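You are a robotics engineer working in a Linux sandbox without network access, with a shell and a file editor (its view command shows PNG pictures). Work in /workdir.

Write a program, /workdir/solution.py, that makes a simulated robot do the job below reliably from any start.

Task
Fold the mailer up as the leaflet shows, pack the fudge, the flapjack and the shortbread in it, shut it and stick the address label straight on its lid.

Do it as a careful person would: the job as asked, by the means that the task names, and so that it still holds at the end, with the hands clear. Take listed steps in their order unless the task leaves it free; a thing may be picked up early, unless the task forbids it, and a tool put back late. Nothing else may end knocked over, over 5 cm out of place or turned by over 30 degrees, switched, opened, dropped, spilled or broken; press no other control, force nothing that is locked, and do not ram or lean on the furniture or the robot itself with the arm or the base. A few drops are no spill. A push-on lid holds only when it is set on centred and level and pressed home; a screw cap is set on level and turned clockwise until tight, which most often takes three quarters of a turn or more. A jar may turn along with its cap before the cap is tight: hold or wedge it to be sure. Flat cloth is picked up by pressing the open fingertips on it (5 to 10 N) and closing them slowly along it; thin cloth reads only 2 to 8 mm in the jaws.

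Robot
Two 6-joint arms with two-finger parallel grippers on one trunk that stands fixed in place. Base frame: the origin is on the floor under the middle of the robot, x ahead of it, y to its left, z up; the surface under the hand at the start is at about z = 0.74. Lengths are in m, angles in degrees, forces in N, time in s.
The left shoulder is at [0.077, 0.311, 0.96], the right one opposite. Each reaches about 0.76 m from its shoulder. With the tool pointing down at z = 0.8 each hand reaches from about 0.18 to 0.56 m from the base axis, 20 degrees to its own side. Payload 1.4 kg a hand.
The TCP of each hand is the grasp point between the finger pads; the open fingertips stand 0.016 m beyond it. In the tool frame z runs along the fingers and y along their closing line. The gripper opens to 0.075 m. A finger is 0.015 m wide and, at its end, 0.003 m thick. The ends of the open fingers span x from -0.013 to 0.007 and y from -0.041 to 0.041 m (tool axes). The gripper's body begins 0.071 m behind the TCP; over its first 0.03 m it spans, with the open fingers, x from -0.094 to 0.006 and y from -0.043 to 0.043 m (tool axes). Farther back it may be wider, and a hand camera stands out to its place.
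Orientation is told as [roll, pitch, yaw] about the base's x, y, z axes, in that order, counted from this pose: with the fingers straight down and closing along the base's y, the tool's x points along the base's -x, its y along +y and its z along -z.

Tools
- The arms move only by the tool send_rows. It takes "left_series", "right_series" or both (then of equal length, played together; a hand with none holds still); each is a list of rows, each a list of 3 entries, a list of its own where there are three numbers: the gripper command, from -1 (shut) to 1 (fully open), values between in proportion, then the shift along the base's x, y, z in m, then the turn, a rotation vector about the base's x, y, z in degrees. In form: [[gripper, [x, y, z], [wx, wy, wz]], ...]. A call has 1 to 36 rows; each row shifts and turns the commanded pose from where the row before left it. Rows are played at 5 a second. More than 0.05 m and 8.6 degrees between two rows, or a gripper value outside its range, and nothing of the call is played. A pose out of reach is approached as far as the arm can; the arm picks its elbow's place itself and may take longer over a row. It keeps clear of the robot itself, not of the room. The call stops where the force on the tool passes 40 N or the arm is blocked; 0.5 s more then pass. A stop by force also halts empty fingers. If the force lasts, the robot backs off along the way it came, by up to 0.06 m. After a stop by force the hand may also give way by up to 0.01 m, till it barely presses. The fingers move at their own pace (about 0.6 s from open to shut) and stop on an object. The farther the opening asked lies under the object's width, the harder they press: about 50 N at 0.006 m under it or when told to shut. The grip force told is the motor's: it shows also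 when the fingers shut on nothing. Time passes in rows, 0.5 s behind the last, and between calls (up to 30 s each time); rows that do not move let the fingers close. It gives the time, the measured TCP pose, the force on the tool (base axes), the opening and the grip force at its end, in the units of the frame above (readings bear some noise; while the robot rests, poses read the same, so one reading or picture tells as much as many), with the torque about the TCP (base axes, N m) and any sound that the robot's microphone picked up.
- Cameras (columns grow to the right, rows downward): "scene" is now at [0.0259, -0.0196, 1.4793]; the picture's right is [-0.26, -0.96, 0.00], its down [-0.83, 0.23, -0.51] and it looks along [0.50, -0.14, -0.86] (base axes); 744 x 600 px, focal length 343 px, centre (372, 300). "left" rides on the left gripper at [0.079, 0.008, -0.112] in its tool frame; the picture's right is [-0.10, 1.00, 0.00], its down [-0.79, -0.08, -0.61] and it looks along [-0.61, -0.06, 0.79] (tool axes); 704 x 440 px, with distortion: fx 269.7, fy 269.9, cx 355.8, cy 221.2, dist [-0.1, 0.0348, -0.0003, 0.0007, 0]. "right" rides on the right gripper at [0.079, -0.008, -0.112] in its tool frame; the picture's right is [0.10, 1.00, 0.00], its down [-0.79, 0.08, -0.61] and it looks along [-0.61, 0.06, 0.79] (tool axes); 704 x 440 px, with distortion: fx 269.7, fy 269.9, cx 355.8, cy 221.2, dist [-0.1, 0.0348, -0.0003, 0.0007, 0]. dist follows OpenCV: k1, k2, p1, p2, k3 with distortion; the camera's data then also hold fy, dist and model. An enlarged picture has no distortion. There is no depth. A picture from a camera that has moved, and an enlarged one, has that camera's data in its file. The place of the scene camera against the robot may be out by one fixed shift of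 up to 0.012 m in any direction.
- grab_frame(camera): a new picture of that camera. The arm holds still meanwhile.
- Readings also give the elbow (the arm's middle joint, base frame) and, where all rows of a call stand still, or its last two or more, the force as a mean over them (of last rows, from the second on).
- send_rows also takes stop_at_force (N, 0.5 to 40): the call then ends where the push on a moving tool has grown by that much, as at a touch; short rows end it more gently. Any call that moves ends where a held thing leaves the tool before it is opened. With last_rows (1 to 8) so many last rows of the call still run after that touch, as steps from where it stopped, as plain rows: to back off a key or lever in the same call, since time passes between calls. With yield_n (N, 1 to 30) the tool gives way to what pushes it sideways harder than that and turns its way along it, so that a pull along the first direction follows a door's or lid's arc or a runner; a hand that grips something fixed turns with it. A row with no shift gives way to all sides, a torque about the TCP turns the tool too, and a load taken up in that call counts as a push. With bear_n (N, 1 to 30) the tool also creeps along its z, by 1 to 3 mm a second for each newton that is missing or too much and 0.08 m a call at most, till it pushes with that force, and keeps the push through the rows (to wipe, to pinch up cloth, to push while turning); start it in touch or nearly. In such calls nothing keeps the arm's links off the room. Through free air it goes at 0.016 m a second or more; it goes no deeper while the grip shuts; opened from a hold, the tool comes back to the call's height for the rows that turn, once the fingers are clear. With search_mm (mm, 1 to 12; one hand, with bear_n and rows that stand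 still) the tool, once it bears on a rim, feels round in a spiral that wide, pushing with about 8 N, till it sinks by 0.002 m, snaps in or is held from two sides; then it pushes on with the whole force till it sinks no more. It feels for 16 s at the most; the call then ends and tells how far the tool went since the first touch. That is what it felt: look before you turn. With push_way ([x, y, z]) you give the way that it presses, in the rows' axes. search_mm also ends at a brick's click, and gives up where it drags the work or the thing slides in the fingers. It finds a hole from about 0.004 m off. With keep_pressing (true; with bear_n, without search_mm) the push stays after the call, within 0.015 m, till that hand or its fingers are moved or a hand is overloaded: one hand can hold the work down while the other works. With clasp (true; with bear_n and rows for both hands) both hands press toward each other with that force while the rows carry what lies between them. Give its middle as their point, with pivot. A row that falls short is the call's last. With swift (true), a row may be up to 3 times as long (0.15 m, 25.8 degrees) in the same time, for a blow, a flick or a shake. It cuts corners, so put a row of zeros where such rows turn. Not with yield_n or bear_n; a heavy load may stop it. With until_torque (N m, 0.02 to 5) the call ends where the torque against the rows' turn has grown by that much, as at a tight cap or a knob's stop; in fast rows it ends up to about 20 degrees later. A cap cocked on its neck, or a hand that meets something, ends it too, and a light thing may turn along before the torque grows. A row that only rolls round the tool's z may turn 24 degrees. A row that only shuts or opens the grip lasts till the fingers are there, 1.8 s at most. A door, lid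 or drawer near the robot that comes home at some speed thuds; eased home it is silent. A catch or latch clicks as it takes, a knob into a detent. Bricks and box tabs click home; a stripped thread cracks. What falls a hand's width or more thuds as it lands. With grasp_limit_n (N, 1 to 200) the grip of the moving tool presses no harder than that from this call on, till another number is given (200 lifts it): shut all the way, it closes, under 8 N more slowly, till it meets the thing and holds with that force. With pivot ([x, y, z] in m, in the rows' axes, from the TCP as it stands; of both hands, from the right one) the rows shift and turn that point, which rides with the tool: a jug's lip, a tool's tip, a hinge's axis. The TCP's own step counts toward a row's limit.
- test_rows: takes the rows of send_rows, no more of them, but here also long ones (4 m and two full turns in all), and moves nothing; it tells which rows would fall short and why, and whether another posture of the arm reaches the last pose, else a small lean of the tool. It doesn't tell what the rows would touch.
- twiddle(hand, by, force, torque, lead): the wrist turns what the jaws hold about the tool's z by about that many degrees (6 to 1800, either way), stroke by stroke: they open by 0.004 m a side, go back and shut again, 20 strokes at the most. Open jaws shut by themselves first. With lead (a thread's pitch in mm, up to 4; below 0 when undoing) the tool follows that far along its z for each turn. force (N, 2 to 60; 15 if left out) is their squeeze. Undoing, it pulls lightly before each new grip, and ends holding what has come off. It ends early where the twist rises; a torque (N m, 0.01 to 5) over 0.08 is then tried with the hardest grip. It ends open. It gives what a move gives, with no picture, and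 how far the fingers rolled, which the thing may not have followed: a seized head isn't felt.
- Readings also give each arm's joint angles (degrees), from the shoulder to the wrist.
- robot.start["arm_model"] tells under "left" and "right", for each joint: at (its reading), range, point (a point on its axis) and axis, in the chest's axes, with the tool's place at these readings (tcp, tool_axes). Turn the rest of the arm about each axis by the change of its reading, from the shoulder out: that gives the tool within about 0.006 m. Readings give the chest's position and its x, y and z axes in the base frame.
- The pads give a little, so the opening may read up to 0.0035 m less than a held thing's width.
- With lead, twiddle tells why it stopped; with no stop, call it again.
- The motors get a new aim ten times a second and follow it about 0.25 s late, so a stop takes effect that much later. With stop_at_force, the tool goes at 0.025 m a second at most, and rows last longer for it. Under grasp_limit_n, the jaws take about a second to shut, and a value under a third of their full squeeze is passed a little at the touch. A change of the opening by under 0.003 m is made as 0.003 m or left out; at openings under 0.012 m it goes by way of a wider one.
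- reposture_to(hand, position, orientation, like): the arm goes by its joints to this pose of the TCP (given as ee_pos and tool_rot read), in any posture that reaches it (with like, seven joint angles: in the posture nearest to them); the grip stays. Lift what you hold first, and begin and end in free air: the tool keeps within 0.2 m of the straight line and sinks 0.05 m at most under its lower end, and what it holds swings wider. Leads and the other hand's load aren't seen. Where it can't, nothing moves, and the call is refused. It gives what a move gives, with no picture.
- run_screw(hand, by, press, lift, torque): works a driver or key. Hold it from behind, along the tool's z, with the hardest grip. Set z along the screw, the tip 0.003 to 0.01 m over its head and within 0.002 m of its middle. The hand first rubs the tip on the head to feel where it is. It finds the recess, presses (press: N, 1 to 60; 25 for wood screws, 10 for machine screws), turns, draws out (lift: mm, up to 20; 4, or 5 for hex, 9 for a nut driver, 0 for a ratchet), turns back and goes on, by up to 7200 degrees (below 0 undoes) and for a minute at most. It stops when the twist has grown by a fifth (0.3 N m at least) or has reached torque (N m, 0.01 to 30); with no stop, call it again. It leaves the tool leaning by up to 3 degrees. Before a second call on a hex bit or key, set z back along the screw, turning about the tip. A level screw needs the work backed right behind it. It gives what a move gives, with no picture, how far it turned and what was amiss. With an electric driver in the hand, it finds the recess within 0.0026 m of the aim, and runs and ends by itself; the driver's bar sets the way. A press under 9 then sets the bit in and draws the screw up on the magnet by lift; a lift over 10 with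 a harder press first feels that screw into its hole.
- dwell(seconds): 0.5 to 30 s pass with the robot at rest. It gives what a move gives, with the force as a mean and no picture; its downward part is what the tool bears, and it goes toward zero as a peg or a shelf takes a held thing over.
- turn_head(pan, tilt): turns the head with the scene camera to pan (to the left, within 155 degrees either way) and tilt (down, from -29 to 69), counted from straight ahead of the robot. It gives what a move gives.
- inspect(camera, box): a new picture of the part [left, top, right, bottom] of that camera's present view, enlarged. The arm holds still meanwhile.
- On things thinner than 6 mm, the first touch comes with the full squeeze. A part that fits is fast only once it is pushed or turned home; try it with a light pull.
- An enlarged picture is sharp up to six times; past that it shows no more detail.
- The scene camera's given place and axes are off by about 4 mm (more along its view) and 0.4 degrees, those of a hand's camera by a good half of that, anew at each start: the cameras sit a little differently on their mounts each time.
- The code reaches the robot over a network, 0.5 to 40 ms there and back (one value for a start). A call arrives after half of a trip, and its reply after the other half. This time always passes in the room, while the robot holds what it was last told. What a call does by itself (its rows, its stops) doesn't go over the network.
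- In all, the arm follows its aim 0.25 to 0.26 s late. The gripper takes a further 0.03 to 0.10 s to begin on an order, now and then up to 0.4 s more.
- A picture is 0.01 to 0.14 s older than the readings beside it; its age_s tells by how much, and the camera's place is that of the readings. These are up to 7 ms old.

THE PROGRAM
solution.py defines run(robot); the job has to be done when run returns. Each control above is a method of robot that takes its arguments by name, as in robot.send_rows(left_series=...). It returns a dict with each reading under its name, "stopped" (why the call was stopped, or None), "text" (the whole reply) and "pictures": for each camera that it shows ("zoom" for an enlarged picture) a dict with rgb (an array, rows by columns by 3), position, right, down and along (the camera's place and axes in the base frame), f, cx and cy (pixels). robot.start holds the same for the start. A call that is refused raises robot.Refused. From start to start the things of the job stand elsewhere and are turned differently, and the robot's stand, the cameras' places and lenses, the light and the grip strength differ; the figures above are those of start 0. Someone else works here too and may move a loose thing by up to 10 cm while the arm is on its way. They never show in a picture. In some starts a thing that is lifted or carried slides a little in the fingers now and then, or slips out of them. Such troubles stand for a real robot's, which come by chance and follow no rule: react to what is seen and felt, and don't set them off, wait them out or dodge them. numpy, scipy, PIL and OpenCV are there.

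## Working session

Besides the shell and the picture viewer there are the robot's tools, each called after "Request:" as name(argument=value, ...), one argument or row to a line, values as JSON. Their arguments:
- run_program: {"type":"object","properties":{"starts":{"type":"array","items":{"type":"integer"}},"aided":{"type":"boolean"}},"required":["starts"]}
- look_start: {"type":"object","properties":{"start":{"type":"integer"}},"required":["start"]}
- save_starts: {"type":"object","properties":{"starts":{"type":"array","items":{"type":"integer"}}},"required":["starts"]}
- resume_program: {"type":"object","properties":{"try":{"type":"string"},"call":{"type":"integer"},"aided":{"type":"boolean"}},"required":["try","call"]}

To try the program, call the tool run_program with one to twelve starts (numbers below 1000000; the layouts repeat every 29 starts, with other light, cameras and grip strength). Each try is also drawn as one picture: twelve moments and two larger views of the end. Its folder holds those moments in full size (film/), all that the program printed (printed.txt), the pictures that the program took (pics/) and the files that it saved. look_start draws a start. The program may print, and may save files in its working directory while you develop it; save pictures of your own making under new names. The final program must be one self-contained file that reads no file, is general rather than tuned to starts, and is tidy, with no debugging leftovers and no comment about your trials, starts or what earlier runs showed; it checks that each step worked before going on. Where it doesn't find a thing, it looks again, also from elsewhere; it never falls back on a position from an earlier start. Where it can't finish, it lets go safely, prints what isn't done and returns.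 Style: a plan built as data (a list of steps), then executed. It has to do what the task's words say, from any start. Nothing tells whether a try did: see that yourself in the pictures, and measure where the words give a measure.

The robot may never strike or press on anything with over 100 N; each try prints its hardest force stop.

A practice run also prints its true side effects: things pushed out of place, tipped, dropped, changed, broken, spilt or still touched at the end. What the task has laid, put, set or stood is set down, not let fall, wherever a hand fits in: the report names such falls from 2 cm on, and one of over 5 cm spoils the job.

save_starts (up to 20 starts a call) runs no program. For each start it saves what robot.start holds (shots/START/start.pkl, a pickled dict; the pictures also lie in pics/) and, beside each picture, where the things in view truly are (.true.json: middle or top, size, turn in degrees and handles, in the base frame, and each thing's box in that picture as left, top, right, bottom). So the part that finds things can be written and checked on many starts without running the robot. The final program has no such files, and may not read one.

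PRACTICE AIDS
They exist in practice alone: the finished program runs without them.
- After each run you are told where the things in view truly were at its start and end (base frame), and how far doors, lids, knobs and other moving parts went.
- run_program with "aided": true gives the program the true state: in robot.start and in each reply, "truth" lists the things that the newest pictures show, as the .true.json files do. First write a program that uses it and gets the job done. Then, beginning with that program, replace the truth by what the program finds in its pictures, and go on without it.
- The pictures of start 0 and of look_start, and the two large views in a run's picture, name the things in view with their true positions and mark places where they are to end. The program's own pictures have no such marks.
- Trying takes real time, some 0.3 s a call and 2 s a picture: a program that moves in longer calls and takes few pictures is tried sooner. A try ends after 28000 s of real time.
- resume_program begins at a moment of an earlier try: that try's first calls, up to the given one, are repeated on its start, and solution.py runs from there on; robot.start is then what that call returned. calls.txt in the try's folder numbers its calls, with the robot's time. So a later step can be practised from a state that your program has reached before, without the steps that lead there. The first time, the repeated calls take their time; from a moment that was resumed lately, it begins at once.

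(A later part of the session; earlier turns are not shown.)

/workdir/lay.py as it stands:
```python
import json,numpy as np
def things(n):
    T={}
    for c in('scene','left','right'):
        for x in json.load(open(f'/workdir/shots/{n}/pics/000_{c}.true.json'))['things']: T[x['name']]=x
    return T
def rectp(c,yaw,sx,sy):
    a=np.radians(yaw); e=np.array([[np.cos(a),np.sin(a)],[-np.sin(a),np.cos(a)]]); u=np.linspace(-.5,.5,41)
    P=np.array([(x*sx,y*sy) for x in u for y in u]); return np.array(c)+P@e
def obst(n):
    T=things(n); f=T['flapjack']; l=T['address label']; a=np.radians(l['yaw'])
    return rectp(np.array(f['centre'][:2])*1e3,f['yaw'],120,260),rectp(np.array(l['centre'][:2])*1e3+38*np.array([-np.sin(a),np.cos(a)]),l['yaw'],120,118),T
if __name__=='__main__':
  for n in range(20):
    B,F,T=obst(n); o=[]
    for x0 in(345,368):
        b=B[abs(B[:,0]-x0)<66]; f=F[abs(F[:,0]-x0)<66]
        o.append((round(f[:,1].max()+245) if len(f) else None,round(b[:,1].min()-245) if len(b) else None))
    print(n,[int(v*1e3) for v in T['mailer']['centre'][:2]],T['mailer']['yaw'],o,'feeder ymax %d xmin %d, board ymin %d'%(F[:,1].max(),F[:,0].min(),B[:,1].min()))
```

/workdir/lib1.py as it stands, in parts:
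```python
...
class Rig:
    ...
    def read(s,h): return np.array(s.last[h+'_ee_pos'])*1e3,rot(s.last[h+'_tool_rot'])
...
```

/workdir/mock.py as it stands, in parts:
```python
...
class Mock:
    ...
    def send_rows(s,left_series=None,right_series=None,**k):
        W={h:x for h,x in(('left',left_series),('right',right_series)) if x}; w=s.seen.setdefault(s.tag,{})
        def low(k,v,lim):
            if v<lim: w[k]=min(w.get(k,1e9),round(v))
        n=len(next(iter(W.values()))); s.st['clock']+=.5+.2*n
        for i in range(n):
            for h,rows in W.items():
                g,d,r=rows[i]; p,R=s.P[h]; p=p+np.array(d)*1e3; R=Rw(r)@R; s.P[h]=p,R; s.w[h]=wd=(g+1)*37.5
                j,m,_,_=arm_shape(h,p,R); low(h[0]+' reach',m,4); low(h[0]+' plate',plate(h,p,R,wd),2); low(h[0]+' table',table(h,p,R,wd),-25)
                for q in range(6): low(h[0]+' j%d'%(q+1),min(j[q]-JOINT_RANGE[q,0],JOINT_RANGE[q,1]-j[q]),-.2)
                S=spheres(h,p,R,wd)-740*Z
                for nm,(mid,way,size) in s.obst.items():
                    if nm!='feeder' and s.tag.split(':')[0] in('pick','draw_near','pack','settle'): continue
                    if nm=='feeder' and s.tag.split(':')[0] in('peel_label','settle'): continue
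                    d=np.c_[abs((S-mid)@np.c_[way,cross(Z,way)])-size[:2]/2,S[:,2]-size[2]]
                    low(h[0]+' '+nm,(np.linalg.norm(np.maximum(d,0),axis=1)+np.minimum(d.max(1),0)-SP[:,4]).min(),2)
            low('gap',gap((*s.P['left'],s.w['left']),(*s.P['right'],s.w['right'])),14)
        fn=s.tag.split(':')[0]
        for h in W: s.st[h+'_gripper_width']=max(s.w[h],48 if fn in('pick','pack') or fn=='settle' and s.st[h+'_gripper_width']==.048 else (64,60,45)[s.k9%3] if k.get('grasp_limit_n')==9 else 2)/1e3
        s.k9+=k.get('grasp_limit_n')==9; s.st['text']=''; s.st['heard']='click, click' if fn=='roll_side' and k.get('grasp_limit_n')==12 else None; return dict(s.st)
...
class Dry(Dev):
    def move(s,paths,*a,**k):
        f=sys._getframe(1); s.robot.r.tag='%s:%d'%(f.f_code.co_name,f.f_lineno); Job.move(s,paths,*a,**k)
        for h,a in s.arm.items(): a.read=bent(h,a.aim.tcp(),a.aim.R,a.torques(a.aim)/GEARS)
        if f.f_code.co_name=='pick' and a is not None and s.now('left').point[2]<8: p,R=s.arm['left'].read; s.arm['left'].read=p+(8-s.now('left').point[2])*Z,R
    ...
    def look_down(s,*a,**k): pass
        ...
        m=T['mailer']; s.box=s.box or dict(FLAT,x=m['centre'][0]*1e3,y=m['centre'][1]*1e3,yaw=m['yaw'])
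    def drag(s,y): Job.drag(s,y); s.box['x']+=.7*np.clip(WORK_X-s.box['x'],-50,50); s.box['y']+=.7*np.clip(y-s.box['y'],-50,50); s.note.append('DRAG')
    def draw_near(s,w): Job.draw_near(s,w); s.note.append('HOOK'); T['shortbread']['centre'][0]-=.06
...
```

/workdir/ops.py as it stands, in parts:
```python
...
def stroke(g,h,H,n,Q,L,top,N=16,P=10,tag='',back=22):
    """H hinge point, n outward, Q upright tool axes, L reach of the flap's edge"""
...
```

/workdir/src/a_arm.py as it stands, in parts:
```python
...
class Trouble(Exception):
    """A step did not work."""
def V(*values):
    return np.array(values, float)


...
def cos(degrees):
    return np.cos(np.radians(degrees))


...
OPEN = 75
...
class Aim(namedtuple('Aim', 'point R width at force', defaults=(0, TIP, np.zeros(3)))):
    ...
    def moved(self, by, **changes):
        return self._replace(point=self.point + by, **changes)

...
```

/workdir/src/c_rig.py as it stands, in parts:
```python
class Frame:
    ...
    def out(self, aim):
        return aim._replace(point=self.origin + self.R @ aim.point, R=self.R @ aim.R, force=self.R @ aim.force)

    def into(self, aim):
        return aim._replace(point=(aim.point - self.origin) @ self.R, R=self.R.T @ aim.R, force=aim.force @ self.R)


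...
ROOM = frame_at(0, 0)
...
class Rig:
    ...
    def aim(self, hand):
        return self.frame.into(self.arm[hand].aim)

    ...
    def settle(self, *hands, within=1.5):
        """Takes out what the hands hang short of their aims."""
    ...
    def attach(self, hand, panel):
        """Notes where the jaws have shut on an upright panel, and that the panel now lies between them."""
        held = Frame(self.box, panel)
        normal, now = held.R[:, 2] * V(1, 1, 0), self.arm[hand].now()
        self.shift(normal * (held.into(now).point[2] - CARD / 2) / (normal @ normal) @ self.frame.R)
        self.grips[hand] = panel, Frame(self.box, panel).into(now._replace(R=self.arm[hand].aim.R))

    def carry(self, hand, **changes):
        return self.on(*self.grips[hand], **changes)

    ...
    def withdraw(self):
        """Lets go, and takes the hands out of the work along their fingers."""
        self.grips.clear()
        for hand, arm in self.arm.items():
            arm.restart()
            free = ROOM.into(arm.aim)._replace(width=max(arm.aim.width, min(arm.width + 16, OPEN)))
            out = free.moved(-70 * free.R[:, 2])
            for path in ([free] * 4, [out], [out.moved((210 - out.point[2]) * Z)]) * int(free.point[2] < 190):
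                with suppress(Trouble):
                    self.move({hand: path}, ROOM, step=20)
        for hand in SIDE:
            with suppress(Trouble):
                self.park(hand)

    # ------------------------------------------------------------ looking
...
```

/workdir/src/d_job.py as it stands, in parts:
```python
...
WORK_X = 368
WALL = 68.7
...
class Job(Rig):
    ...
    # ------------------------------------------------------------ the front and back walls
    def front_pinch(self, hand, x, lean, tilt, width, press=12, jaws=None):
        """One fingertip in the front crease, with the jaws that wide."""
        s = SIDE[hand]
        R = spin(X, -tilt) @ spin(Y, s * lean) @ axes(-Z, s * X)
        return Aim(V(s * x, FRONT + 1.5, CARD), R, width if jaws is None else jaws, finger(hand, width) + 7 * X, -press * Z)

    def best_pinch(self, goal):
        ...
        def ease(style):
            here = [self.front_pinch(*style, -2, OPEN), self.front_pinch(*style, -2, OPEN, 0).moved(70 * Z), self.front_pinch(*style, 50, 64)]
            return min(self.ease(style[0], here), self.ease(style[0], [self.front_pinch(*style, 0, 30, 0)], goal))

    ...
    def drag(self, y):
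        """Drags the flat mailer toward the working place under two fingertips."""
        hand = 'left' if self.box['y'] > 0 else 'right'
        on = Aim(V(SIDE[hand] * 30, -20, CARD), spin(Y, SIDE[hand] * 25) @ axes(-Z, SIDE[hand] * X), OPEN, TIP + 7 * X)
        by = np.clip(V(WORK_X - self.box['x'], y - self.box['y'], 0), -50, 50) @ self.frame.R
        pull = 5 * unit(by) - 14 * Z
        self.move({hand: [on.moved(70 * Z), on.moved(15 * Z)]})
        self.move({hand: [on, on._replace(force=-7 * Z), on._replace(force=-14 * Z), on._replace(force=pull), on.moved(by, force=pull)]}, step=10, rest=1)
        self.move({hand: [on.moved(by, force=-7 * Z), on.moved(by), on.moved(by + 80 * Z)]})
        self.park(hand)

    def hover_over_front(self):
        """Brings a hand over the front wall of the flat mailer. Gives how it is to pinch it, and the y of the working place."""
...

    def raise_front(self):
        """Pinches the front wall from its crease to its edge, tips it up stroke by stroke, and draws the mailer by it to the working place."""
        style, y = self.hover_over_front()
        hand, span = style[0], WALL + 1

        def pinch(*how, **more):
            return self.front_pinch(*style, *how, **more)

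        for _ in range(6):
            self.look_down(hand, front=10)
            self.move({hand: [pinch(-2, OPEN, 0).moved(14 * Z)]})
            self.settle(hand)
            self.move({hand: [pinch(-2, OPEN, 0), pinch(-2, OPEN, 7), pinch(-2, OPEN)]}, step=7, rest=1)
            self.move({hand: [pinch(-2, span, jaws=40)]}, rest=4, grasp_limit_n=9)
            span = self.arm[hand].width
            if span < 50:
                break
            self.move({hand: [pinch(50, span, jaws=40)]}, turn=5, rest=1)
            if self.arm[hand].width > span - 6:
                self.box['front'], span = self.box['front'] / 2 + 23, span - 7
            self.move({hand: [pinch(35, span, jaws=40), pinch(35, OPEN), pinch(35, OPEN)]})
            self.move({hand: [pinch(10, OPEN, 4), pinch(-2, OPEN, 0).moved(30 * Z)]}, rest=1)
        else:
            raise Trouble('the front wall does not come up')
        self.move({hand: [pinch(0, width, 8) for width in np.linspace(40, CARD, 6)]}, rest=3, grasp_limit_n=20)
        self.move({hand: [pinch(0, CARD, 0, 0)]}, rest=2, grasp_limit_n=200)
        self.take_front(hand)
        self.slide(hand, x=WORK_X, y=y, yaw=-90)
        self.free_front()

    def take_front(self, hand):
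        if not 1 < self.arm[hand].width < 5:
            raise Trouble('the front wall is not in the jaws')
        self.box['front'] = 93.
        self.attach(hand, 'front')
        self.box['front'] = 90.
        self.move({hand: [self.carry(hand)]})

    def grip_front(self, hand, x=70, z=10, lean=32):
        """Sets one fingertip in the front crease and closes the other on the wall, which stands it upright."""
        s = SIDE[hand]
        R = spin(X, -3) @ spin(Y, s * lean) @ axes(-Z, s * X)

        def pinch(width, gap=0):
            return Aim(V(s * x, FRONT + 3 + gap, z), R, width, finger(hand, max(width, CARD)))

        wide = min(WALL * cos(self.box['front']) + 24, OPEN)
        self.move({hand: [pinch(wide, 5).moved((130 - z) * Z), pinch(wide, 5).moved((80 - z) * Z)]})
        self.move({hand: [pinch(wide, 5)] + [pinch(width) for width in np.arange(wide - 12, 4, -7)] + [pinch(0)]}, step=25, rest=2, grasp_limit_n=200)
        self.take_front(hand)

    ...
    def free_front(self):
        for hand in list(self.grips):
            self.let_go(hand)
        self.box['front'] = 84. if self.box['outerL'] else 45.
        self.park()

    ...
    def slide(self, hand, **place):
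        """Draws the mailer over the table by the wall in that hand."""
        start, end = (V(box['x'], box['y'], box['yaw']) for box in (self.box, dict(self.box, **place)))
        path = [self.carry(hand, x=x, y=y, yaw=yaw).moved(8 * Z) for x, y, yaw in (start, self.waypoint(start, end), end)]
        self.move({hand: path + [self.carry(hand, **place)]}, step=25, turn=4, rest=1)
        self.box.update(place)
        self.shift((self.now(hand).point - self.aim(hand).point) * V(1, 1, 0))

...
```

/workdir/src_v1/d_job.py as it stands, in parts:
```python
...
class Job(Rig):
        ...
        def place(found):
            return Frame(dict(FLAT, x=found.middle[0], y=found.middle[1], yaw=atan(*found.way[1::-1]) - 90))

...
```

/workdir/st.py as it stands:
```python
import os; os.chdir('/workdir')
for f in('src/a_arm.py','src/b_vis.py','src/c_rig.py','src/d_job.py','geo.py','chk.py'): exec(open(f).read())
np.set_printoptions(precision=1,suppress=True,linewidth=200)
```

```bash
cd /workdir && python3 - <<'E'
s=open('src/d_job.py').read()
old=s[s.index('    def raise_front(self):'):s.index('    def take_front')]
new='''    def tip_front(self, style):
        """Pinches the front wall from its crease to its edge and tips it up by one stroke. Tells whether the edge stayed in the jaws."""
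        hand = style[0]

        def pinch(*how, **more):
            return self.front_pinch(*style, *how, **more)

        self.look_down(hand, front=8)
        self.move({hand: [pinch(-2, OPEN, 0).moved(14 * Z)]})
        self.settle(hand)
        self.move({hand: [pinch(-2, OPEN, press) for press in (0, 6, 12, 17)]}, step=7, rest=1)
        self.move({hand: [pinch(-2, WALL * cos(self.box['front']) + 1, jaws=44)]}, rest=5, grasp_limit_n=14)
        span = self.arm[hand].width
        self.move({hand: [pinch(50, span, jaws=44)]}, turn=4.5, rest=1)
        held = span < 58 or self.arm[hand].width > span - 8
        self.move({hand: [pinch(35, span, 12, 44), pinch(35, OPEN, 12), pinch(35, OPEN, 8), pinch(10, OPEN, 3), pinch(-2, OPEN, 0).moved(35 * Z)]}, rest=1)
        return held

    def raise_front(self):
        """Tips the front wall up till it can be taken by its faces, and draws the mailer by it to the working place."""
        style, y = self.hover_over_front()
        rests = [20., 33., 44.]
        for _ in range(6):
            if rests and self.tip_front(style):
                self.box['front'] = rests.pop(0)
        if rests:
            raise Trouble('the front wall does not come up')
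        hand, x, lean = style
        self.look_down(hand, front=8)
        self.grip_front(hand, x, 10, lean)
        self.slide(hand, x=WORK_X, y=y, yaw=-90)
        self.free_front()

'''
s=s.replace(old,new).replace("tilt, width, press=12, jaws=None","tilt, width, press=17, jaws=None")
old=s[s.index('    def take_front'):s.index('    def grip_front')]
s=s.replace(old,'').replace('''        self.take_front(hand)

    def hold_front''','''        if not 1 < self.arm[hand].width < 5:
            raise Trouble('the front wall is not in the jaws')
        self.box['front'] = 93.
        self.attach(hand, 'front')
        self.box['front'] = 90.
        self.move({hand: [self.carry(hand)]})

    def hold_front''')
s=s.replace("here = [self.front_pinch(*style, -2, OPEN), self.front_pinch(*style, -2, OPEN, 0).moved(70 * Z),","here = [self.front_pinch(*style, -2, OPEN).moved(-6 * Y), self.front_pinch(*style, -2, OPEN, 0).moved(70 * Z),")
open('src/d_job.py','w').write(s)
s=open('src/c_rig.py').read()
s=s.replace('''            for path in ([free] * 4, [out], [out.moved((210 - out.point[2]) * Z)]) * int(free.point[2] < 190):
                with suppress(Trouble):
                    self.move({hand: path}, ROOM, step=20)
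''','''            for path in ([free] * 4, [out], [out.moved((210 - out.point[2]) * Z)]) * int(free.point[2] < 190):
                try:
                    self.move({hand: path}, ROOM, step=20)
                except Trouble:
                    with suppress(Trouble):
                        self.move({hand: [ROOM.into(arm.aim).moved(V(0, 20 * np.sign(450 - arm.aim.point[0]), 20))]}, ROOM)
''')
open('src/c_rig.py','w').write(s)
s=open('mock.py').read()
s=s.replace("(64,60,45)[s.k9%3] if k.get('grasp_limit_n')==9","64 if fn=='tip_front' and s.w[h]<50")
open('mock.py','w').write(s)
E
echo "TRIES=1" > e.py; ./mk; ./mall 260
```

```text
0 468s ('left', 40, 25) 22; 01 y-72; 04 y-72; 06 y0; 08 y-32
     tip_front:885 l table=-46 | tip_front:887 l table=-34
1 466s ('right', 40, 25) 32; room 33/-6/-6; 01 y4; room -6/-6/11; room 11/-6/-6; room -6/-6/7; 04 y-24; 06 y28; 08 y12
     tip_front:885 r table=-38 | tip_front:887 r table=-26
2 472s ('left', 40, 45) 9; 01 y-112; 04 y-116; 06 y0; 08 y-60
     tip_front:882 l table=-45 | tip_front:883 l table=-42 | tip_front:885 l table=-59 | tip_front:887 l table=-47 | pick:1142 l reach=3 | pick:1151 l reach=2 | pick:1163 l reach=2 | pack:1175 l reach=2
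3 469s ('left', -70, 25) 5; 01 y-60; 04 y-60; 06 y16; 08 y32
     tip_front:885 l table=-43 | tip_front:887 l table=-31
4 478s ('left', 40, 25) 30; 01 y-52; 04 y-52; 06 y0; 08 y4; HOOK
     tip_front:885 l table=-30 | pick:1142 l reach=0
5 469s ('right', -40, 25) 9; 01 y-140; 04 y-140; 06 y0; 08 y-60
     set_back:1005 l sweets=-5
6 466s ('left', -40, 25) 10; 01 y-24; 04 y-28; 06 y56; 08 y8
     tip_front:885 l table=-39 | tip_front:887 l table=-27 | set_back:1005 l sweets=-1
7 479s ('left', 70, 35) -0; DRAG; ('left', 70, 35) 3; 01 y-144; 04 y-144; 06 y-12; 08 y-60
     tip_front:885 l table=-37 | tip_front:887 l table=-26 | set_back:1005 l sweets=-11 l board=0
Trying to raise the front wall: no hand has got over the front wall.
8 60s ('left', -70, 25) -16; DRAG; ('left', -70, 25) -5; DRAG; ('right', 70, 25) -2; DRAG; ('right', 70, 25) -1; DRAG; ('right', 70, 25) -1; DRAG; ('right', 70, 25) -1; DRAG
9 465s ('right', -40, 25) 23; 01 y-72; 04 y-72; 06 y-0; 08 y8
     tip_front:885 r table=-32
Trying to raise the front wall: no hand has got over the front wall.
10 63s ('left', 70, 25) -8; DRAG; ('left', 70, 25) -2; DRAG; ('left', 70, 25) 0; DRAG; ('left', 70, 25) 1; DRAG; ('left', 70, 25) 1; DRAG; ('left', 70, 25) 1; DRAG
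11 482s ('right', 70, 45) -11; DRAG; ('right', 70, 45) -1; DRAG; ('right', 70, 45) 2; 01 y-80; 04 y-80; 06 y0; 08 y-28
     set_back:1005 l sweets=1
12 467s ('left', 40, 25) 21; 01 y-68; 04 y-68; 06 y12; 08 y12
     tip_front:885 l table=-31
13 468s ('left', 40, 25) 19; 01 y-64; 04 y-64; 06 y16; 08 y-4
     tip_front:885 l table=-42 | tip_front:887 l table=-30
14 468s ('right', -40, 25) 14; 01 y-108; 04 y-108; 06 y0; 08 y-56
     set_back:1005 l sweets=-3
15 479s ('right', 40, 45) 0; DRAG; ('right', 40, 35) 4; 01 y-100; 04 y-104; 06 y0; 08 y-60
     set_back:1005 l sweets=-2
16 484s ('left', 40, 45) 2; DRAG; ('right', -70, 25) 13; 01 y84; 04 y84; 06 y160; 08 y40
     tip_front:882 r table=-27 | tip_front:883 r table=-27 | tip_front:885 r table=-51 | tip_front:887 r table=-38 | slide:947 r feeder=-6 | let_go:939 r feeder=-6 | set_back:1005 r feeder=-10 | set_back:1008 r feeder=-6
17 468s ('left', 70, 45) 9; 01 y-12; 04 y-12; 06 y68; 08 y40
18 481s ('right', 70, 25) -6; DRAG; ('right', 70, 45) 0; DRAG; ('right', 70, 45) 2; 01 y-72; 04 y-72; 06 y-0; 08 y16
19 467s ('left', 70, 25) 12; 01 y-76; 04 y-84; 06 y0; 08 y-44
     tip_front:885 l table=-30 | set_back:1005 l sweets=2
```

```bash
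cd /workdir && sed -i 's/by = np.clip(V(WORK_X - self.box/by = np.clip(V(WORK_X + 35 - self.box/' src/d_job.py && sed -i "s/np.clip(WORK_X-s.box\['x'\]/np.clip(WORK_X+35-s.box['x']/; s/low(h\[0\]+' table',table(h,p,R,wd),-25)/low(h[0]+' table',table(h,p,R,wd),-25-40*s.tag.startswith('tip_f'))/" mock.py && ./mk && (python3 mock.py 7 8 10 11 & python3 mock.py 15 16 18; wait) | cut -c1-250
```

```text
15 482s ('right', 40, 45) 0; DRAG; ('left', -70, 35) 11; 01 y-100; 04 y-104; 06 y0; 08 y-60
     tip_front:885 l table=-68 | set_back:1005 l sweets=-2
16 484s ('left', 40, 45) 2; DRAG; ('right', -70, 25) 16; 01 y84; 04 y84; 06 y160; 08 y40
     slide:947 r feeder=-6 | let_go:939 r feeder=-6 | set_back:1005 r feeder=-10 | set_back:1008 r feeder=-6
18 473s ('right', 70, 25) -6; DRAG; ('right', 40, 35) 11; 01 y-72; 04 y-72; 06 y-0; 08 y16
7 479s ('left', 70, 35) -0; DRAG; ('right', -40, 25) 10; 01 y-144; 04 y-144; 06 y-12; 08 y-60
     set_back:1005 l sweets=-11 l board=0
8 474s ('left', -70, 25) -16; DRAG; ('right', 70, 25) 5; 01 y-48; 04 y-48; 06 y32; 08 y32
10 473s ('left', 70, 25) -8; DRAG; ('left', 40, 35) 11; 01 y-4; 04 y-0; 06 y76; 08 y40
11 473s ('right', 70, 45) -11; DRAG; ('right', 70, 45) 10; 01 y-80; 04 y-80; 06 y0; 08 y-28
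     set_back:1005 l sweets=1
```

Request:
run_program(
  starts=[0,1,8,11],
  aided=true,
)

```text
start 0: the program ran to its end; ended at 98 s after 74 calls; force stops 0; side effects: none; picture: runs/067_start0/film.png
truly, at the start (base frame, m): mailer middle [0.452, -0.091, 0.741], turned -61.0 degrees; fudge middle [0.386, 0.269, 0.756], turned -99.0 degrees; mailer inside top [0.456, -0.089, 0.743], turned -61.0 degrees; flapjack middle [0.472, 0.259, 0.756], turned -96.0 degrees; shortbread middle [0.559, 0.25, 0.756], turned -93.0 degrees; address label middle [0.478, -0.478, 0.815], turned -63.0 degrees; orange t-shirt middle [0.421, 0.461, 0.751], its own corners (two of the hem, then the upper outer ends) [[0.54, 0.485, 0.753], [0.538, 0.42, 0.749], [0.452, 0.391, 0.749], [0.453, 0.534, 0.751]], the middle of its top edge [0.546, 0.464, 0.748], 27% lying open; label feeder middle [0.511, -0.46, 0.777], turned -63.0 degrees; mailer right front ear middle [0.43, -0.244, 0.741], turned to -0.0 degrees (shut 90.0, open 0.0); home bakes board middle [0.472, 0.259, 0.744], turned -96.0 degrees; mailer front wall middle [0.369, -0.138, 0.741], turned to 0.0 degrees (shut 90.0, open 0.0); mailer right inner wall middle [0.554, -0.272, 0.741], turned to 0.0 degrees (shut 90.0, open 0.0); mailer right wall top middle [0.536, -0.24, 0.741], turned to 0.0 degrees (shut 90.0, open 0.0); mailer right outer wall middle [0.517, -0.207, 0.741], turned to 0.0 degrees (shut 90.0, open 0.0); mailer left inner wall middle [0.35, 0.091, 0.741], turned to 0.0 degrees (shut 90.0, open 0.0)
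truly, at the end (base frame, m): mailer middle [0.386, -0.075, 0.742], turned -90.0 degrees; fudge middle [0.386, 0.269, 0.756], turned -99.0 degrees; mailer inside top [0.39, -0.075, 0.743], turned -90.0 degrees; flapjack middle [0.472, 0.259, 0.756], turned -96.0 degrees; shortbread middle [0.559, 0.25, 0.756], turned -93.0 degrees; address label middle [0.478, -0.478, 0.815], turned -63.0 degrees; mailer right front ear middle [0.302, -0.197, 0.767], turned to -0.0 degrees (shut 90.0, open 0.0); mailer right inner wall middle [0.384, -0.283, 0.742], turned to -0.0 degrees (shut 90.0, open 0.0); orange t-shirt middle [0.421, 0.461, 0.751], its own corners (two of the hem, then the upper outer ends) [[0.54, 0.485, 0.753], [0.538, 0.42, 0.749], [0.452, 0.391, 0.749], [0.453, 0.534, 0.751]], the middle of its top edge [0.546, 0.464, 0.748], 27% lying open; mailer right wall top middle [0.385, -0.246, 0.742], turned to -0.0 degrees (shut 90.0, open 0.0); mailer right outer wall middle [0.385, -0.208, 0.742], turned to 0.0 degrees (shut 90.0, open 0.0); home bakes board middle [0.472, 0.259, 0.744], turned -96.0 degrees; label feeder middle [0.511, -0.46, 0.777], turned -63.0 degrees; mailer left inner wall middle [0.387, 0.133, 0.742], turned to 0.0 degrees (shut 90.0, open 0.0); mailer right back ear middle [0.48, -0.198, 0.742], turned to 0.3 degrees (shut 90.0, open 0.0); mailer front wall middle [0.302, -0.074, 0.768], turned to 49.9 degrees (shut 90.0, open 0.0)
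truly, parts that move: mailer right front ear turns from 90 (shut) to 0 (open) degrees: -0 at the start, -0 to -0 on the way, -0 at the end; mailer front wall turns from 90 (shut) to 0 (open) degrees: 0 at the start, 0 to 96.9 on the way, 49.9 at the end; mailer right inner wall turns from 90 (shut) to 0 (open) degrees: 0 at the start, 0 to 0 on the way, -0 at the end; mailer right wall top turns from 90 (shut) to 0 (open) degrees: 0 at the start, -0.1 to 0 on the way, -0 at the end; mailer right outer wall turns from 90 (shut) to 0 (open) degrees: 0 at the start, 0 to 0.4 on the way, 0 at the end; mailer left inner wall turns from 90 (shut) to 0 (open) degrees: 0 at the start, 0 to 0 on the way, 0 at the end; mailer left wall top turns from 90 (shut) to 0 (open) degrees: 0 at the start, 0 to 0 on the way, -0 at the end; mailer left outer wall turns from 90 (shut) to 0 (open) degrees: 0 at the start, 0 to 0.2 on the way, 0 at the end
Trying to raise the front wall: the arm was stopped: out of reach.

start 1: the program ran to its end; ended at 160 s after 99 calls; force stops 1, the hardest at 40 N; side effects: none; picture: runs/067_start1/film.png
truly, at the start (base frame, m): mailer middle [0.474, 0.014, 0.741], turned -123.0 degrees; fudge middle [0.406, 0.292, 0.756], turned -75.0 degrees; mailer inside top [0.477, 0.012, 0.743], turned -123.0 degrees; flapjack middle [0.488, 0.319, 0.756], turned -72.0 degrees; shortbread middle [0.571, 0.347, 0.756], turned -69.0 degrees; address label middle [0.451, -0.29, 0.815], turned -111.0 degrees; mailer right front ear middle [0.327, -0.036, 0.741], turned to -0.0 degrees (shut 90.0, open 0.0); orange t-shirt middle [0.421, 0.561, 0.751], its own corners (two of the hem, then the upper outer ends) [[0.54, 0.585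, 0.753], [0.538, 0.52, 0.749], [0.452, 0.491, 0.749], [0.453, 0.634, 0.751]], the middle of its top edge [0.546, 0.564, 0.748], 27% lying open; mailer right wall top middle [0.38, -0.129, 0.741], turned to 0.0 degrees (shut 90.0, open 0.0); mailer right inner wall middle [0.36, -0.16, 0.741], turned to 0.0 degrees (shut 90.0, open 0.0); mailer right outer wall middle [0.401, -0.097, 0.741], turned to 0.0 degrees (shut 90.0, open 0.0); mailer front wall middle [0.394, 0.067, 0.741], turned to 0.0 degrees (shut 90.0, open 0.0); mailer right back ear middle [0.486, -0.14, 0.741], turned to 0.0 degrees (shut 90.0, open 0.0); mailer back wall middle [0.554, -0.039, 0.741], turned to -0.0 degrees (shut 90.0, open 0.0); mailer left front ear middle [0.462, 0.168, 0.741], turned to -0.0 degrees (shut 90.0, open 0.0); home bakes board middle [0.488, 0.319, 0.744], turned -72.0 degrees
truly, at the end (base frame, m): mailer middle [0.373, -0.01, 0.741], turned -93.0 degrees; fudge middle [0.394, 0.315, 0.756], turned -81.0 degrees; mailer inside top [0.377, -0.01, 0.743], turned -93.0 degrees; flapjack middle [0.479, 0.333, 0.756], turned -78.0 degrees; shortbread middle [0.564, 0.351, 0.756], turned -75.0 degrees; address label middle [0.451, -0.29, 0.815], turned -111.0 degrees; mailer right inner wall middle [0.361, -0.218, 0.742], turned to -0.4 degrees (shut 90.0, open 0.0); label feeder middle [0.486, -0.304, 0.777], turned -111.0 degrees; home bakes board middle [0.479, 0.333, 0.744], turned -78.0 degrees; mailer left inner wall middle [0.386, 0.198, 0.742], turned to -0.0 degrees (shut 90.0, open 0.0); mailer right wall top middle [0.363, -0.181, 0.742], turned to -0.3 degrees (shut 90.0, open 0.0); mailer left wall top middle [0.383, 0.16, 0.742], turned to 0.0 degrees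 (shut 90.0, open 0.0); mailer right front ear middle [0.281, -0.127, 0.765], turned to -0.0 degrees (shut 90.0, open 0.0); mailer left front ear middle [0.296, 0.117, 0.765], turned to 0.2 degrees (shut 90.0, open 0.0); mailer right lid wing middle [0.477, -0.129, 0.861], turned to 1.3 degrees (shut 90.0, open 0.0); mailer right outer wall middle [0.365, -0.143, 0.742], turned to 0.3 degrees (shut 90.0, open 0.0)
truly, parts that move: mailer right front ear turns from 90 (shut) to 0 (open) degrees: -0 at the start, -0 to -0 on the way, -0 at the end; mailer right wall top turns from 90 (shut) to 0 (open) degrees: 0 at the start, -2.3 to 0 on the way, -0.3 at the end; mailer right inner wall turns from 90 (shut) to 0 (open) degrees: 0 at the start, -2 to 0 on the way, -0.4 at the end; mailer right outer wall turns from 90 (shut) to 0 (open) degrees: 0 at the start, -5.1 to 0.7 on the way, 0.3 at the end; mailer front wall turns from 90 (shut) to 0 (open) degrees: 0 at the start, -31.5 to 96.1 on the way, 44.9 at the end; mailer right back ear turns from 90 (shut) to 0 (open) degrees: 0 at the start, 0 to 1.4 on the way, 0 at the end; mailer back wall turns from 90 (shut) to 0 (open) degrees: -0 at the start, -0.1 to 91.1 on the way, 67.5 at the end; mailer left front ear turns from 90 (shut) to 0 (open) degrees: -0 at the start, -0 to 0.3 on the way, 0.2 at the end
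Trying to crease the back wall: the arm was stopped: stopped in row 4 (right hand): the force on the tool passed its limit at 40 N (the readings are from after the stop); the commanded pose is now the measured one.

start 8: the program ran to its end; ended at 611 s after 352 calls; force stops 0; side effects: none; picture: runs/067_start8/film.png
truly, at the start (base frame, m): mailer middle [0.342, -0.012, 0.741], turned -87.0 degrees; fudge middle [0.237, 0.314, 0.756], turned -86.0 degrees; mailer inside top [0.346, -0.012, 0.743], turned -87.0 degrees; flapjack middle [0.323, 0.325, 0.756], turned -83.0 degrees; shortbread middle [0.409, 0.336, 0.756], turned -80.0 degrees; address label middle [0.349, -0.407, 0.815], turned -64.0 degrees; mailer right outer wall middle [0.35, -0.145, 0.741], turned to 0.0 degrees (shut 90.0, open 0.0); mailer right front ear middle [0.255, -0.14, 0.741], turned to -0.0 degrees (shut 90.0, open 0.0); mailer front wall middle [0.247, -0.018, 0.741], turned to 0.0 degrees (shut 90.0, open 0.0); mailer right wall top middle [0.353, -0.183, 0.741], turned to 0.0 degrees (shut 90.0, open 0.0); mailer left inner wall middle [0.33, 0.195, 0.741], turned to 0.0 degrees (shut 90.0, open 0.0); mailer left wall top middle [0.332, 0.158, 0.741], turned to 0.0 degrees (shut 90.0, open 0.0); mailer right back ear middle [0.444, -0.129, 0.741], turned to 0.0 degrees (shut 90.0, open 0.0); mailer left outer wall middle [0.335, 0.12, 0.741], turned to 0.0 degrees (shut 90.0, open 0.0); mailer right inner wall middle [0.355, -0.22, 0.741], turned to 0.0 degrees (shut 90.0, open 0.0); mailer back wall middle [0.438, -0.007, 0.741], turned to -0.0 degrees (shut 90.0, open 0.0)
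truly, at the end (base frame, m): mailer inside top [0.471, -0.022, 0.743], turned -90.0 degrees; shortbread middle [0.466, -0.017, 0.751], turned 0.0 degrees; address label middle [0.349, -0.407, 0.815], turned -64.0 degrees; label feeder middle [0.383, -0.391, 0.777], turned -64.0 degrees; home bakes board middle [0.323, 0.325, 0.744], turned -83.0 degrees; orange t-shirt middle [0.32, 0.511, 0.751], its own corners (two of the hem, then the upper outer ends) [[0.44, 0.535, 0.753], [0.438, 0.47, 0.749], [0.352, 0.441, 0.749], [0.353, 0.584, 0.751]], the middle of its top edge [0.445, 0.514, 0.748], 27% lying open; mailer right wall top middle [0.468, -0.117, 0.811], turned to 90.3 degrees (shut 90.0, open 0.0); mailer right lid wing middle [0.462, -0.11, 0.806], turned to 88.7 degrees (shut 90.0, open 0.0); mailer right outer wall middle [0.468, -0.121, 0.776], turned to 89.6 degrees (shut 90.0, open 0.0); mailer right inner wall middle [0.468, -0.114, 0.776], turned to 89.2 degrees (shut 90.0, open 0.0); mailer left wall top middle [0.466, 0.073, 0.811], turned to 88.7 degrees (shut 90.0, open 0.0); mailer left lid wing middle [0.461, 0.065, 0.806], turned to 88.7 degrees (shut 90.0, open 0.0); mailer tuck flap middle [0.387, -0.023, 0.835], turned to 49.2 degrees (shut 90.0, open 0.0); mailer right back ear middle [0.501, -0.117, 0.774], turned to 89.6 degrees (shut 90.0, open 0.0); mailer left outer wall middle [0.466, 0.076, 0.776], turned to 89.6 degrees (shut 90.0, open 0.0); mailer left inner wall middle [0.466, 0.069, 0.777], turned to 90.7 degrees (shut 90.0, open 0.0)
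truly, parts that move: mailer right outer wall turns from 90 (shut) to 0 (open) degrees: 0 at the start, -4.5 to 90.3 on the way, 89.6 at the end; mailer right front ear turns from 90 (shut) to 0 (open) degrees: -0 at the start, -1 to 145.8 on the way, 89.6 at the end; mailer front wall turns from 90 (shut) to 0 (open) degrees: 0 at the start, -33.9 to 91.1 on the way, 91 at the end; mailer right wall top turns from 90 (shut) to 0 (open) degrees: 0 at the start, -3 to 99.3 on the way, 90.3 at the end; mailer left inner wall turns from 90 (shut) to 0 (open) degrees: 0 at the start, 0 to 109.5 on the way, 90.7 at the end; mailer left wall top turns from 90 (shut) to 0 (open) degrees: 0 at the start, -0.1 to 94.8 on the way, 88.7 at the end; mailer right back ear turns from 90 (shut) to 0 (open) degrees: 0 at the start, -23.7 to 146.7 on the way, 89.6 at the end; mailer left outer wall turns from 90 (shut) to 0 (open) degrees: 0 at the start, -2.3 to 90.3 on the way, 89.6 at the end
Trying to tuck in the flap and shut the lid: the lid has not stayed shut.

start 11: the program ran to its end; ended at 121 s after 91 calls; force stops 0; side effects: none; picture: runs/067_start11/film.png
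truly, at the start (base frame, m): mailer middle [0.342, -0.106, 0.741], turned -85.0 degrees; fudge middle [0.335, 0.254, 0.756], turned -86.0 degrees; mailer inside top [0.346, -0.106, 0.743], turned -85.0 degrees; flapjack middle [0.422, 0.264, 0.756], turned -83.0 degrees; shortbread middle [0.508, 0.275, 0.756], turned -80.0 degrees; address label middle [0.362, -0.491, 0.815], turned -59.0 degrees; orange t-shirt middle [0.321, 0.461, 0.751], its own corners (two of the hem, then the upper outer ends) [[0.44, 0.485, 0.753], [0.438, 0.42, 0.749], [0.352, 0.391, 0.749], [0.353, 0.534, 0.751]], the middle of its top edge [0.446, 0.464, 0.748], 27% lying open; mailer front wall middle [0.246, -0.114, 0.741], turned to 0.0 degrees (shut 90.0, open 0.0); mailer right front ear middle [0.257, -0.236, 0.741], turned to -0.0 degrees (shut 90.0, open 0.0); mailer right outer wall middle [0.352, -0.239, 0.741], turned to 0.0 degrees (shut 90.0, open 0.0); mailer right wall top middle [0.355, -0.277, 0.741], turned to 0.0 degrees (shut 90.0, open 0.0); mailer back wall middle [0.438, -0.099, 0.741], turned to -0.0 degrees (shut 90.0, open 0.0); mailer right back ear middle [0.446, -0.221, 0.741], turned to 0.0 degrees (shut 90.0, open 0.0); mailer right inner wall middle [0.358, -0.314, 0.741], turned to 0.0 degrees (shut 90.0, open 0.0); mailer left front ear middle [0.237, 0.008, 0.741], turned to -0.0 degrees (shut 90.0, open 0.0); mailer left outer wall middle [0.331, 0.026, 0.741], turned to 0.0 degrees (shut 90.0, open 0.0)
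truly, at the end (base frame, m): mailer middle [0.355, -0.095, 0.742], turned -86.0 degrees; fudge middle [0.335, 0.254, 0.756], turned -86.0 degrees; mailer inside top [0.359, -0.095, 0.743], turned -86.0 degrees; flapjack middle [0.422, 0.264, 0.756], turned -83.0 degrees; shortbread middle [0.508, 0.275, 0.756], turned -80.0 degrees; address label middle [0.362, -0.491, 0.815], turned -59.0 degrees; orange t-shirt middle [0.321, 0.461, 0.751], its own corners (two of the hem, then the upper outer ends) [[0.44, 0.485, 0.753], [0.438, 0.42, 0.749], [0.352, 0.391, 0.749], [0.353, 0.534, 0.751]], the middle of its top edge [0.446, 0.464, 0.748], 27% lying open; mailer right inner wall middle [0.368, -0.303, 0.742], turned to -0.0 degrees (shut 90.0, open 0.0); label feeder middle [0.394, -0.471, 0.777], turned -59.0 degrees; mailer right front ear middle [0.274, -0.223, 0.761], turned to 0.0 degrees (shut 90.0, open 0.0); mailer right wall top middle [0.366, -0.266, 0.742], turned to -0.0 degrees (shut 90.0, open 0.0); mailer right outer wall middle [0.363, -0.228, 0.742], turned to 0.1 degrees (shut 90.0, open 0.0); home bakes board middle [0.422, 0.264, 0.744], turned -83.0 degrees; mailer right back ear middle [0.457, -0.211, 0.742], turned to 0.1 degrees (shut 90.0, open 0.0); mailer front wall middle [0.265, -0.101, 0.761], turned to 35.7 degrees (shut 90.0, open 0.0); mailer left inner wall middle [0.341, 0.112, 0.742], turned to -0.0 degrees (shut 90.0, open 0.0)
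truly, parts that move: mailer front wall turns from 90 (shut) to 0 (open) degrees: 0 at the start, 0 to 75.5 on the way, 35.7 at the end; mailer right front ear turns from 90 (shut) to 0 (open) degrees: -0 at the start, -0 to -0 on the way, 0 at the end; mailer right outer wall turns from 90 (shut) to 0 (open) degrees: 0 at the start, 0 to 0.2 on the way, 0.1 at the end; mailer right wall top turns from 90 (shut) to 0 (open) degrees: 0 at the start, 0 to 0 on the way, -0 at the end; mailer back wall turns from 90 (shut) to 0 (open) degrees: -0 at the start, -0.2 to -0 on the way, -0.1 at the end; mailer right back ear turns from 90 (shut) to 0 (open) degrees: 0 at the start, 0 to 0.1 on the way, 0.1 at the end; mailer right inner wall turns from 90 (shut) to 0 (open) degrees: 0 at the start, 0 to 0 on the way, -0 at the end; mailer left front ear turns from 90 (shut) to 0 (open) degrees: -0 at the start, -0 to -0 on the way, 0 at the end
Trying to raise the front wall: the front wall does not come up.
```

```bash
cd /workdir && ./sm 067
```

```text
# 067_start0
  == 00 29 27s M(452 -91 0|-61 t0) 
  61   STOP stopped in row 4 (left hand): the held thing left the tool; the comman
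  69 90s let_go:939 l [0. 0. 0.][0. 0. 0.] F[0 0 0] w30.3/0 left hand out of reach, approached as far as the arm can: row 1 (row 1: the arm can't take that pose from this posture; short by 0.0 m and 3.0 degrees) M(388 -77 1|-90 t1) 
  !! step 1 raise the front wall [('raise_front', 903), ('free_front', 932), ('let_go', 939), ('move', 1468), ('move', 623)] Trouble('the arm was stopped: out of reach')
  GAVE UP at 1
# 067_start1
  == 00 29 26s M(474 14 0|-123 t0) 
  55   STOP stopped in row 4 (right hand): the held thing left the tool; the comma
  == 01 65 86s M(393 -11 1|-90 t0) 
  == 02 85 131s M(379 -24 2|-92 t1) back=64
  91   STOP stopped in row 4 (right hand): the force on the tool passed its limit
  !! step 3 crease the back wall [('set_back', 999), ('move', 1468), ('move', 623)] Trouble('the arm was stopped: stopped in row 4 (right hand): the force on the tool passed its limit at 40 N (the readings are from after the stop); 
  GAVE UP at 3
# 067_start11
  == 00 29 27s M(342 -106 0|-85 t0) 
  !! step 1 raise the front wall [('raise_front', 898)] Trouble('the front wall does not come up')
  GAVE UP at 1
# 067_start8
  == 00 29 27s M(342 -12 0|-87 t0) 
  == 01 95 128s M(370 -73 1|-79 t0) front=46
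  == 02 112 176s M(378 -64 4|-90 t3) front=83 back=64
  == 03 129 223s M(378 -50 0|-91 t0) bearR=-24
  == 04 154 273s M(389 -47 3|-91 t2) bearR=-22 fearL=80
  159   STOP stopped in row 5 (left hand): the held thing left the tool; the comman
  == 05 171 306s M(392 -45 1|-91 t0) bearR=-22 
  == 06 192 351s M(380 30 2|-90 t1) fearR=84
  197   STOP stopped in row 5 (right hand): the held thing left the tool; the comma
  == 07 209 383s M(377 29 1|-90 t0) 
  == 08 214 390s M(373 34 0|-90 t0) 
  == 09 237 421s M(373 34 0|-90 t0) fud(33 3 10|0 t0) 
  == 10 256 448s M(373 34 0|-90 t0) fud(33 3 10|0 t0) fla(-37 2 10|0 t0) 
  == 11 263 460s M(374 30 0|-90 t0) fud(48 3 10|-1 t0) fla(-59 1 10|2 t0) 
  == 12 284 489s M(374 30 0|-90 t0) fud(49 3 10|-1 t0) fla(-60 1 10|2 t0) sho(-5 1 10|0 t0) 
  == 13 293 504s M(440 -21 0|-90 t0) fud(49 4 10|-1 t0) fla(-60 2 10|2 t0) sho(-6 2 10|0 t0) 
  == 14 304 530s M(446 -20 0|-90 t0) 
  == 15 329 573s M(449 -22 0|-92 t0) flap=50 lid=33
  !! step 16 tuck in the flap and shut the lid [('tuck_flap', 1312)] Trouble('the lid has not stayed shut')
  GAVE UP at 16
```

```bash
cd /workdir && ./lq 067_start0 "find_|cal |stand_as|hover" | sed -n '3,45p'; ./lq 067_start11 "find_|cal |stand_as|fit|tip_front:88[027]" | sed -n '3,45p'
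```

```text
== saved 00 at call 29 27s M(452 -91 0|-61) 
 fit (455.3 -88.3|-59.6) q0.70 
 fit (455.5 -88.1|-59.6) q0.71 
 fit (452.9 -92.4|-59.5) front=5 q0.52 
36 33s tip_front:880 l [1.5 0.9 3.9][0 -0.2 -0.4] F[-4 0 2] w75.0/0 M(452 -91 0|-61) 
39 37s tip_front:882 l [1.3 -2.4 2.2][-1.2 -0.3 0.2] F[-2 0 21] w75.0/0 M(452 -91 0|-61) 
40 39s tip_front:883 l [1.2 -3.3 2.2][-0.9 -0.1 0.3] F[-3 0 20] w67.5/9 M(451 -92 1|-61) 
41 42s tip_front:885 l [-1.8 3.6 -6.9][1.7 0.9 0.2] F[-2 -1 15] w43.9/0 M(451 -92 1|-61) front=2
42 45s tip_front:887 l [-3.4 -1.1 -9.3][-0.8 1.2 0.3] F[2 1 -1] w75.0/0 M(451 -91 1|-61) front=2
 fit (450.7 -93.2|-59.7) front=7 q0.44 
44 46s tip_front:880 l [1.4 -0.8 1.5][-0.2 0 0.2] F[1 0 2] w75.0/0 M(451 -91 1|-61) front=2
46 48s tip_front:882 l [0.8 -2.2 2.3][-1.1 -0.2 -0 ] F[1 1 21] w74.6/0 M(451 -91 1|-61) front=2
47 50s tip_front:883 l [1.4 -3 2 ][-1 -0.5 0 ] F[-4 -1 21] w67.3/12 M(449 -92 1|-61) front=2
48 53s tip_front:885 l [-2.4 -0.6 0.8][0.9 0.1 -0.8] F[-2 -1 20] w65.1/9 M(449 -92 0|-60) front=52
49 56s tip_front:887 l [-3.3 0.1 -10 ][-0.5 1 0.1] F[4 0 -2] w75.0/0 M(449 -92 1|-61) front=20
 fit (449.5 -94.1|-59.0) front=23 q0.42 
51 57s tip_front:880 l [0.4 0.9 0.3][-0.1 -0.1 -0.2] F[-3 0 2] w75.0/0 M(449 -92 1|-61) front=20
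52 59s tip_front:882 l [1.1 -2.4 2.3][-1.2 -0.3 -0.4] F[-1 1 20] w74.8/0 M(449 -92 1|-61) front=20
53 60s tip_front:883 l [1 -3.8 2 ][-0.9 -0.3 -0.2] F[-2 0 20] w63.2/9 M(447 -93 1|-60) front=20
54 64s tip_front:885 l [-1.1 0.1 0.9][0.9 -0.6 -1.2] F[-4 -2 20] w59.3/10 M(447 -93 0|-60) front=73
55 67s tip_front:887 l [-4.1 0.3 -10.5][-0.6 0.9 -0.1] F[1 1 -2] w75.0/0 M(447 -93 1|-60) front=35
 fit (447.1 -95.5|-59.1) front=35 q0.46 
57 68s tip_front:880 l [1 0.8 0.6][-0.2 -0 -0.2] F[6 0 -2] w75.0/0 M(447 -93 1|-60) front=35
59 71s tip_front:882 l [0.2 -2.8 2.4][-1.1 -0.4 -0.2] F[-3 0 21] w74.8/0 M(447 -93 1|-60) front=35
60 73s tip_front:883 l [0.6 -4.3 2.1][-0.5 -0.4 -0 ] F[-8 0 24] w53.4/6 M(442 -96 1|-60) front=37
61 STOP stopped in row 4 (left hand): the held thing left the tool; the comman
62 77s tip_front:885 l [-0.1 -0.8 -3.1][1.2 -0.2 -1.1] F[-5 -2 21] w44.0/0 M(443 -97 0|-60) front=97
63 80s tip_front:887 l [-10.2 -2.4 -17.5][-0.5 2.3 0.5] F[3 0 -2] w75.0/0 M(443 -97 1|-60) front=50
 fit (442.3 -98.0|-58.3) front=50 q0.47 
65 82s grip_front:914 l [-6.8 -1.2 -8.2][0.4 1.3 0.2] F[-9 -1 2] w69.0/0 M(443 -97 1|-60) front=50
66 85s grip_front:915 l [-0.9 -5.5 -0.3][-0.1 0 -0 ] F[-3 -1 4] w2.0/50 M(438 -104 0|-59) front=92
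67 86s grip_front:921 l [0.6 -2.1 0.3][-0.3 -0.2 0.1] F[-1 0 7] w2.0/50 M(438 -104 1|-59) front=89
68 88s slide:947 l [5.9 2 -0.4][1.4 -1.1 1.2] F[2 -1 5] w2.0/50 M(373 -76 0|-90) front=87
69 90s let_go:939 l [0 0 0][0 0 0] F[0 0 0] w30.3/0 left hand out of reach, approached as far as the arm can: row 1 (row 1: the arm can't take that pose from this posture; short by 0.0 m and
!! step 1 raise the front wall [('raise_front', 903), ('free_front', 932), ('let_go', 939), ('move', 1468), ('move', 623)] Trouble('the arm was stopped: out of reach')
70 91s withdraw:693 l [-0.8 -1.3 -0.4][-0.3 0.3 -0 ] F[0 0 1] w46.2/0 M(388 -77 1|-90) front=54
71 93s withdraw:693 l [-10.8 -11.2 -14 ][-0.2 0.5 0.1] F[4 3 -3] w46.2/0 M(386 -75 1|-90) front=50
72 95s withdraw:693 l [-13 -11.1 -16.3][-0.4 0.8 0 ] F[-2 -1 -3] w46.2/0 M(386 -75 1|-90) front=50
GAVE UP at 1
32 30s drag:850 r [2.1 0.3 3.5][0.4 -0.3 -0.7] F[0 1 4] w74.9/0 M(342 -106 0|-85) 
33 33s drag:851 r [14.1 -15.4 0.5][-3 -2.6 -0.3] F[4 -7 16] w74.4/0 M(369 -93 0|-85) 
34 34s drag:852 r [2.3 1.8 -3.5][-0.4 -0.6 -0 ] F[-2 7 -2] w74.9/0 M(369 -92 0|-85) 
38 40s hover_over_front:865 r [0.5 2 3.5][0.2 -0.3 0 ] F[1 4 1] w74.9/0 M(369 -92 0|-85) 
45 46s tip_front:883 r [1.6 -0.3 -0.4][-0.1 -0.2 -0.6] F[4 -1 20] w69.4/12 M(369 -93 1|-85) 
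46 49s tip_front:885 r [2.9 -0.9 -6.9][0.5 -0.4 1.6] F[-2 2 10] w45.5/0 M(367 -93 1|-86) 
54 59s tip_front:883 r [1.9 -1.1 -0.7][-0.2 -0.6 -0.3] F[1 -3 21] w68.1/11 M(366 -93 1|-86) 
55 62s tip_front:885 r [3.4 -0.9 -6.9][0.9 -0.6 2 ] F[-1 -2 10] w42.6/0 M(364 -94 1|-86) 
61 70s tip_front:883 r [2.2 -0.4 -0.6][-0 -0.4 -0.2] F[1 -2 21] w68.9/11 M(363 -94 1|-86) 
62 74s tip_front:885 r [3.9 -1.2 -7.3][0.7 -0.8 1.9] F[-1 1 13] w43.9/0 M(361 -95 1|-86) 
68 82s tip_front:883 r [2.4 -1.7 -0.7][-0.2 -0.4 -0.5] F[0 -4 22] w68.6/10 M(360 -95 1|-87) front=2
69 85s tip_front:885 r [2.5 -0.1 -7.5][0.9 -0.6 1.6] F[-2 0 12] w43.4/0 M(359 -95 1|-87) front=3
77 95s tip_front:883 r [2.1 -1.8 -0.4][-0.2 -0.4 -0.8] F[1 -3 20] w65.0/15 M(358 -96 1|-87) front=4
78 98s tip_front:885 r [2.7 -4.5 2.1][-1 -0.7 1.2] F[-1 -2 15] w64.5/12 M(357 -95 0|-86) front=56
84 107s tip_front:883 r [2.4 -2 -0.5][0 -0.2 -0.4] F[1 -2 20] w61.9/11 M(355 -95 1|-86) front=23
85 110s tip_front:885 r [1.5 -3.8 1.2][-0.3 -0.2 1.2] F[-1 0 15] w58.8/10 M(355 -95 1|-86) front=76
!! step 1 raise the front wall [('raise_front', 898)] Trouble('the front wall does not come up')
87 114s withdraw:693 r [0.2 -0 -0.2][-0 0 0] F[1 2 -1] w74.9/0 M(355 -95 1|-86) front=36
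88 115s withdraw:693 r [1.9 -2.6 -3.4][0.2 -0.8 -0.2] F[-3 0 -4] w74.9/0 M(355 -95 1|-86) front=36
89 117s withdraw:693 r [2.4 -1.6 -2.6][0.1 -0.9 -0.1] F[-1 -3 -5] w74.9/0 M(355 -95 1|-86) front=36
GAVE UP at 1
```

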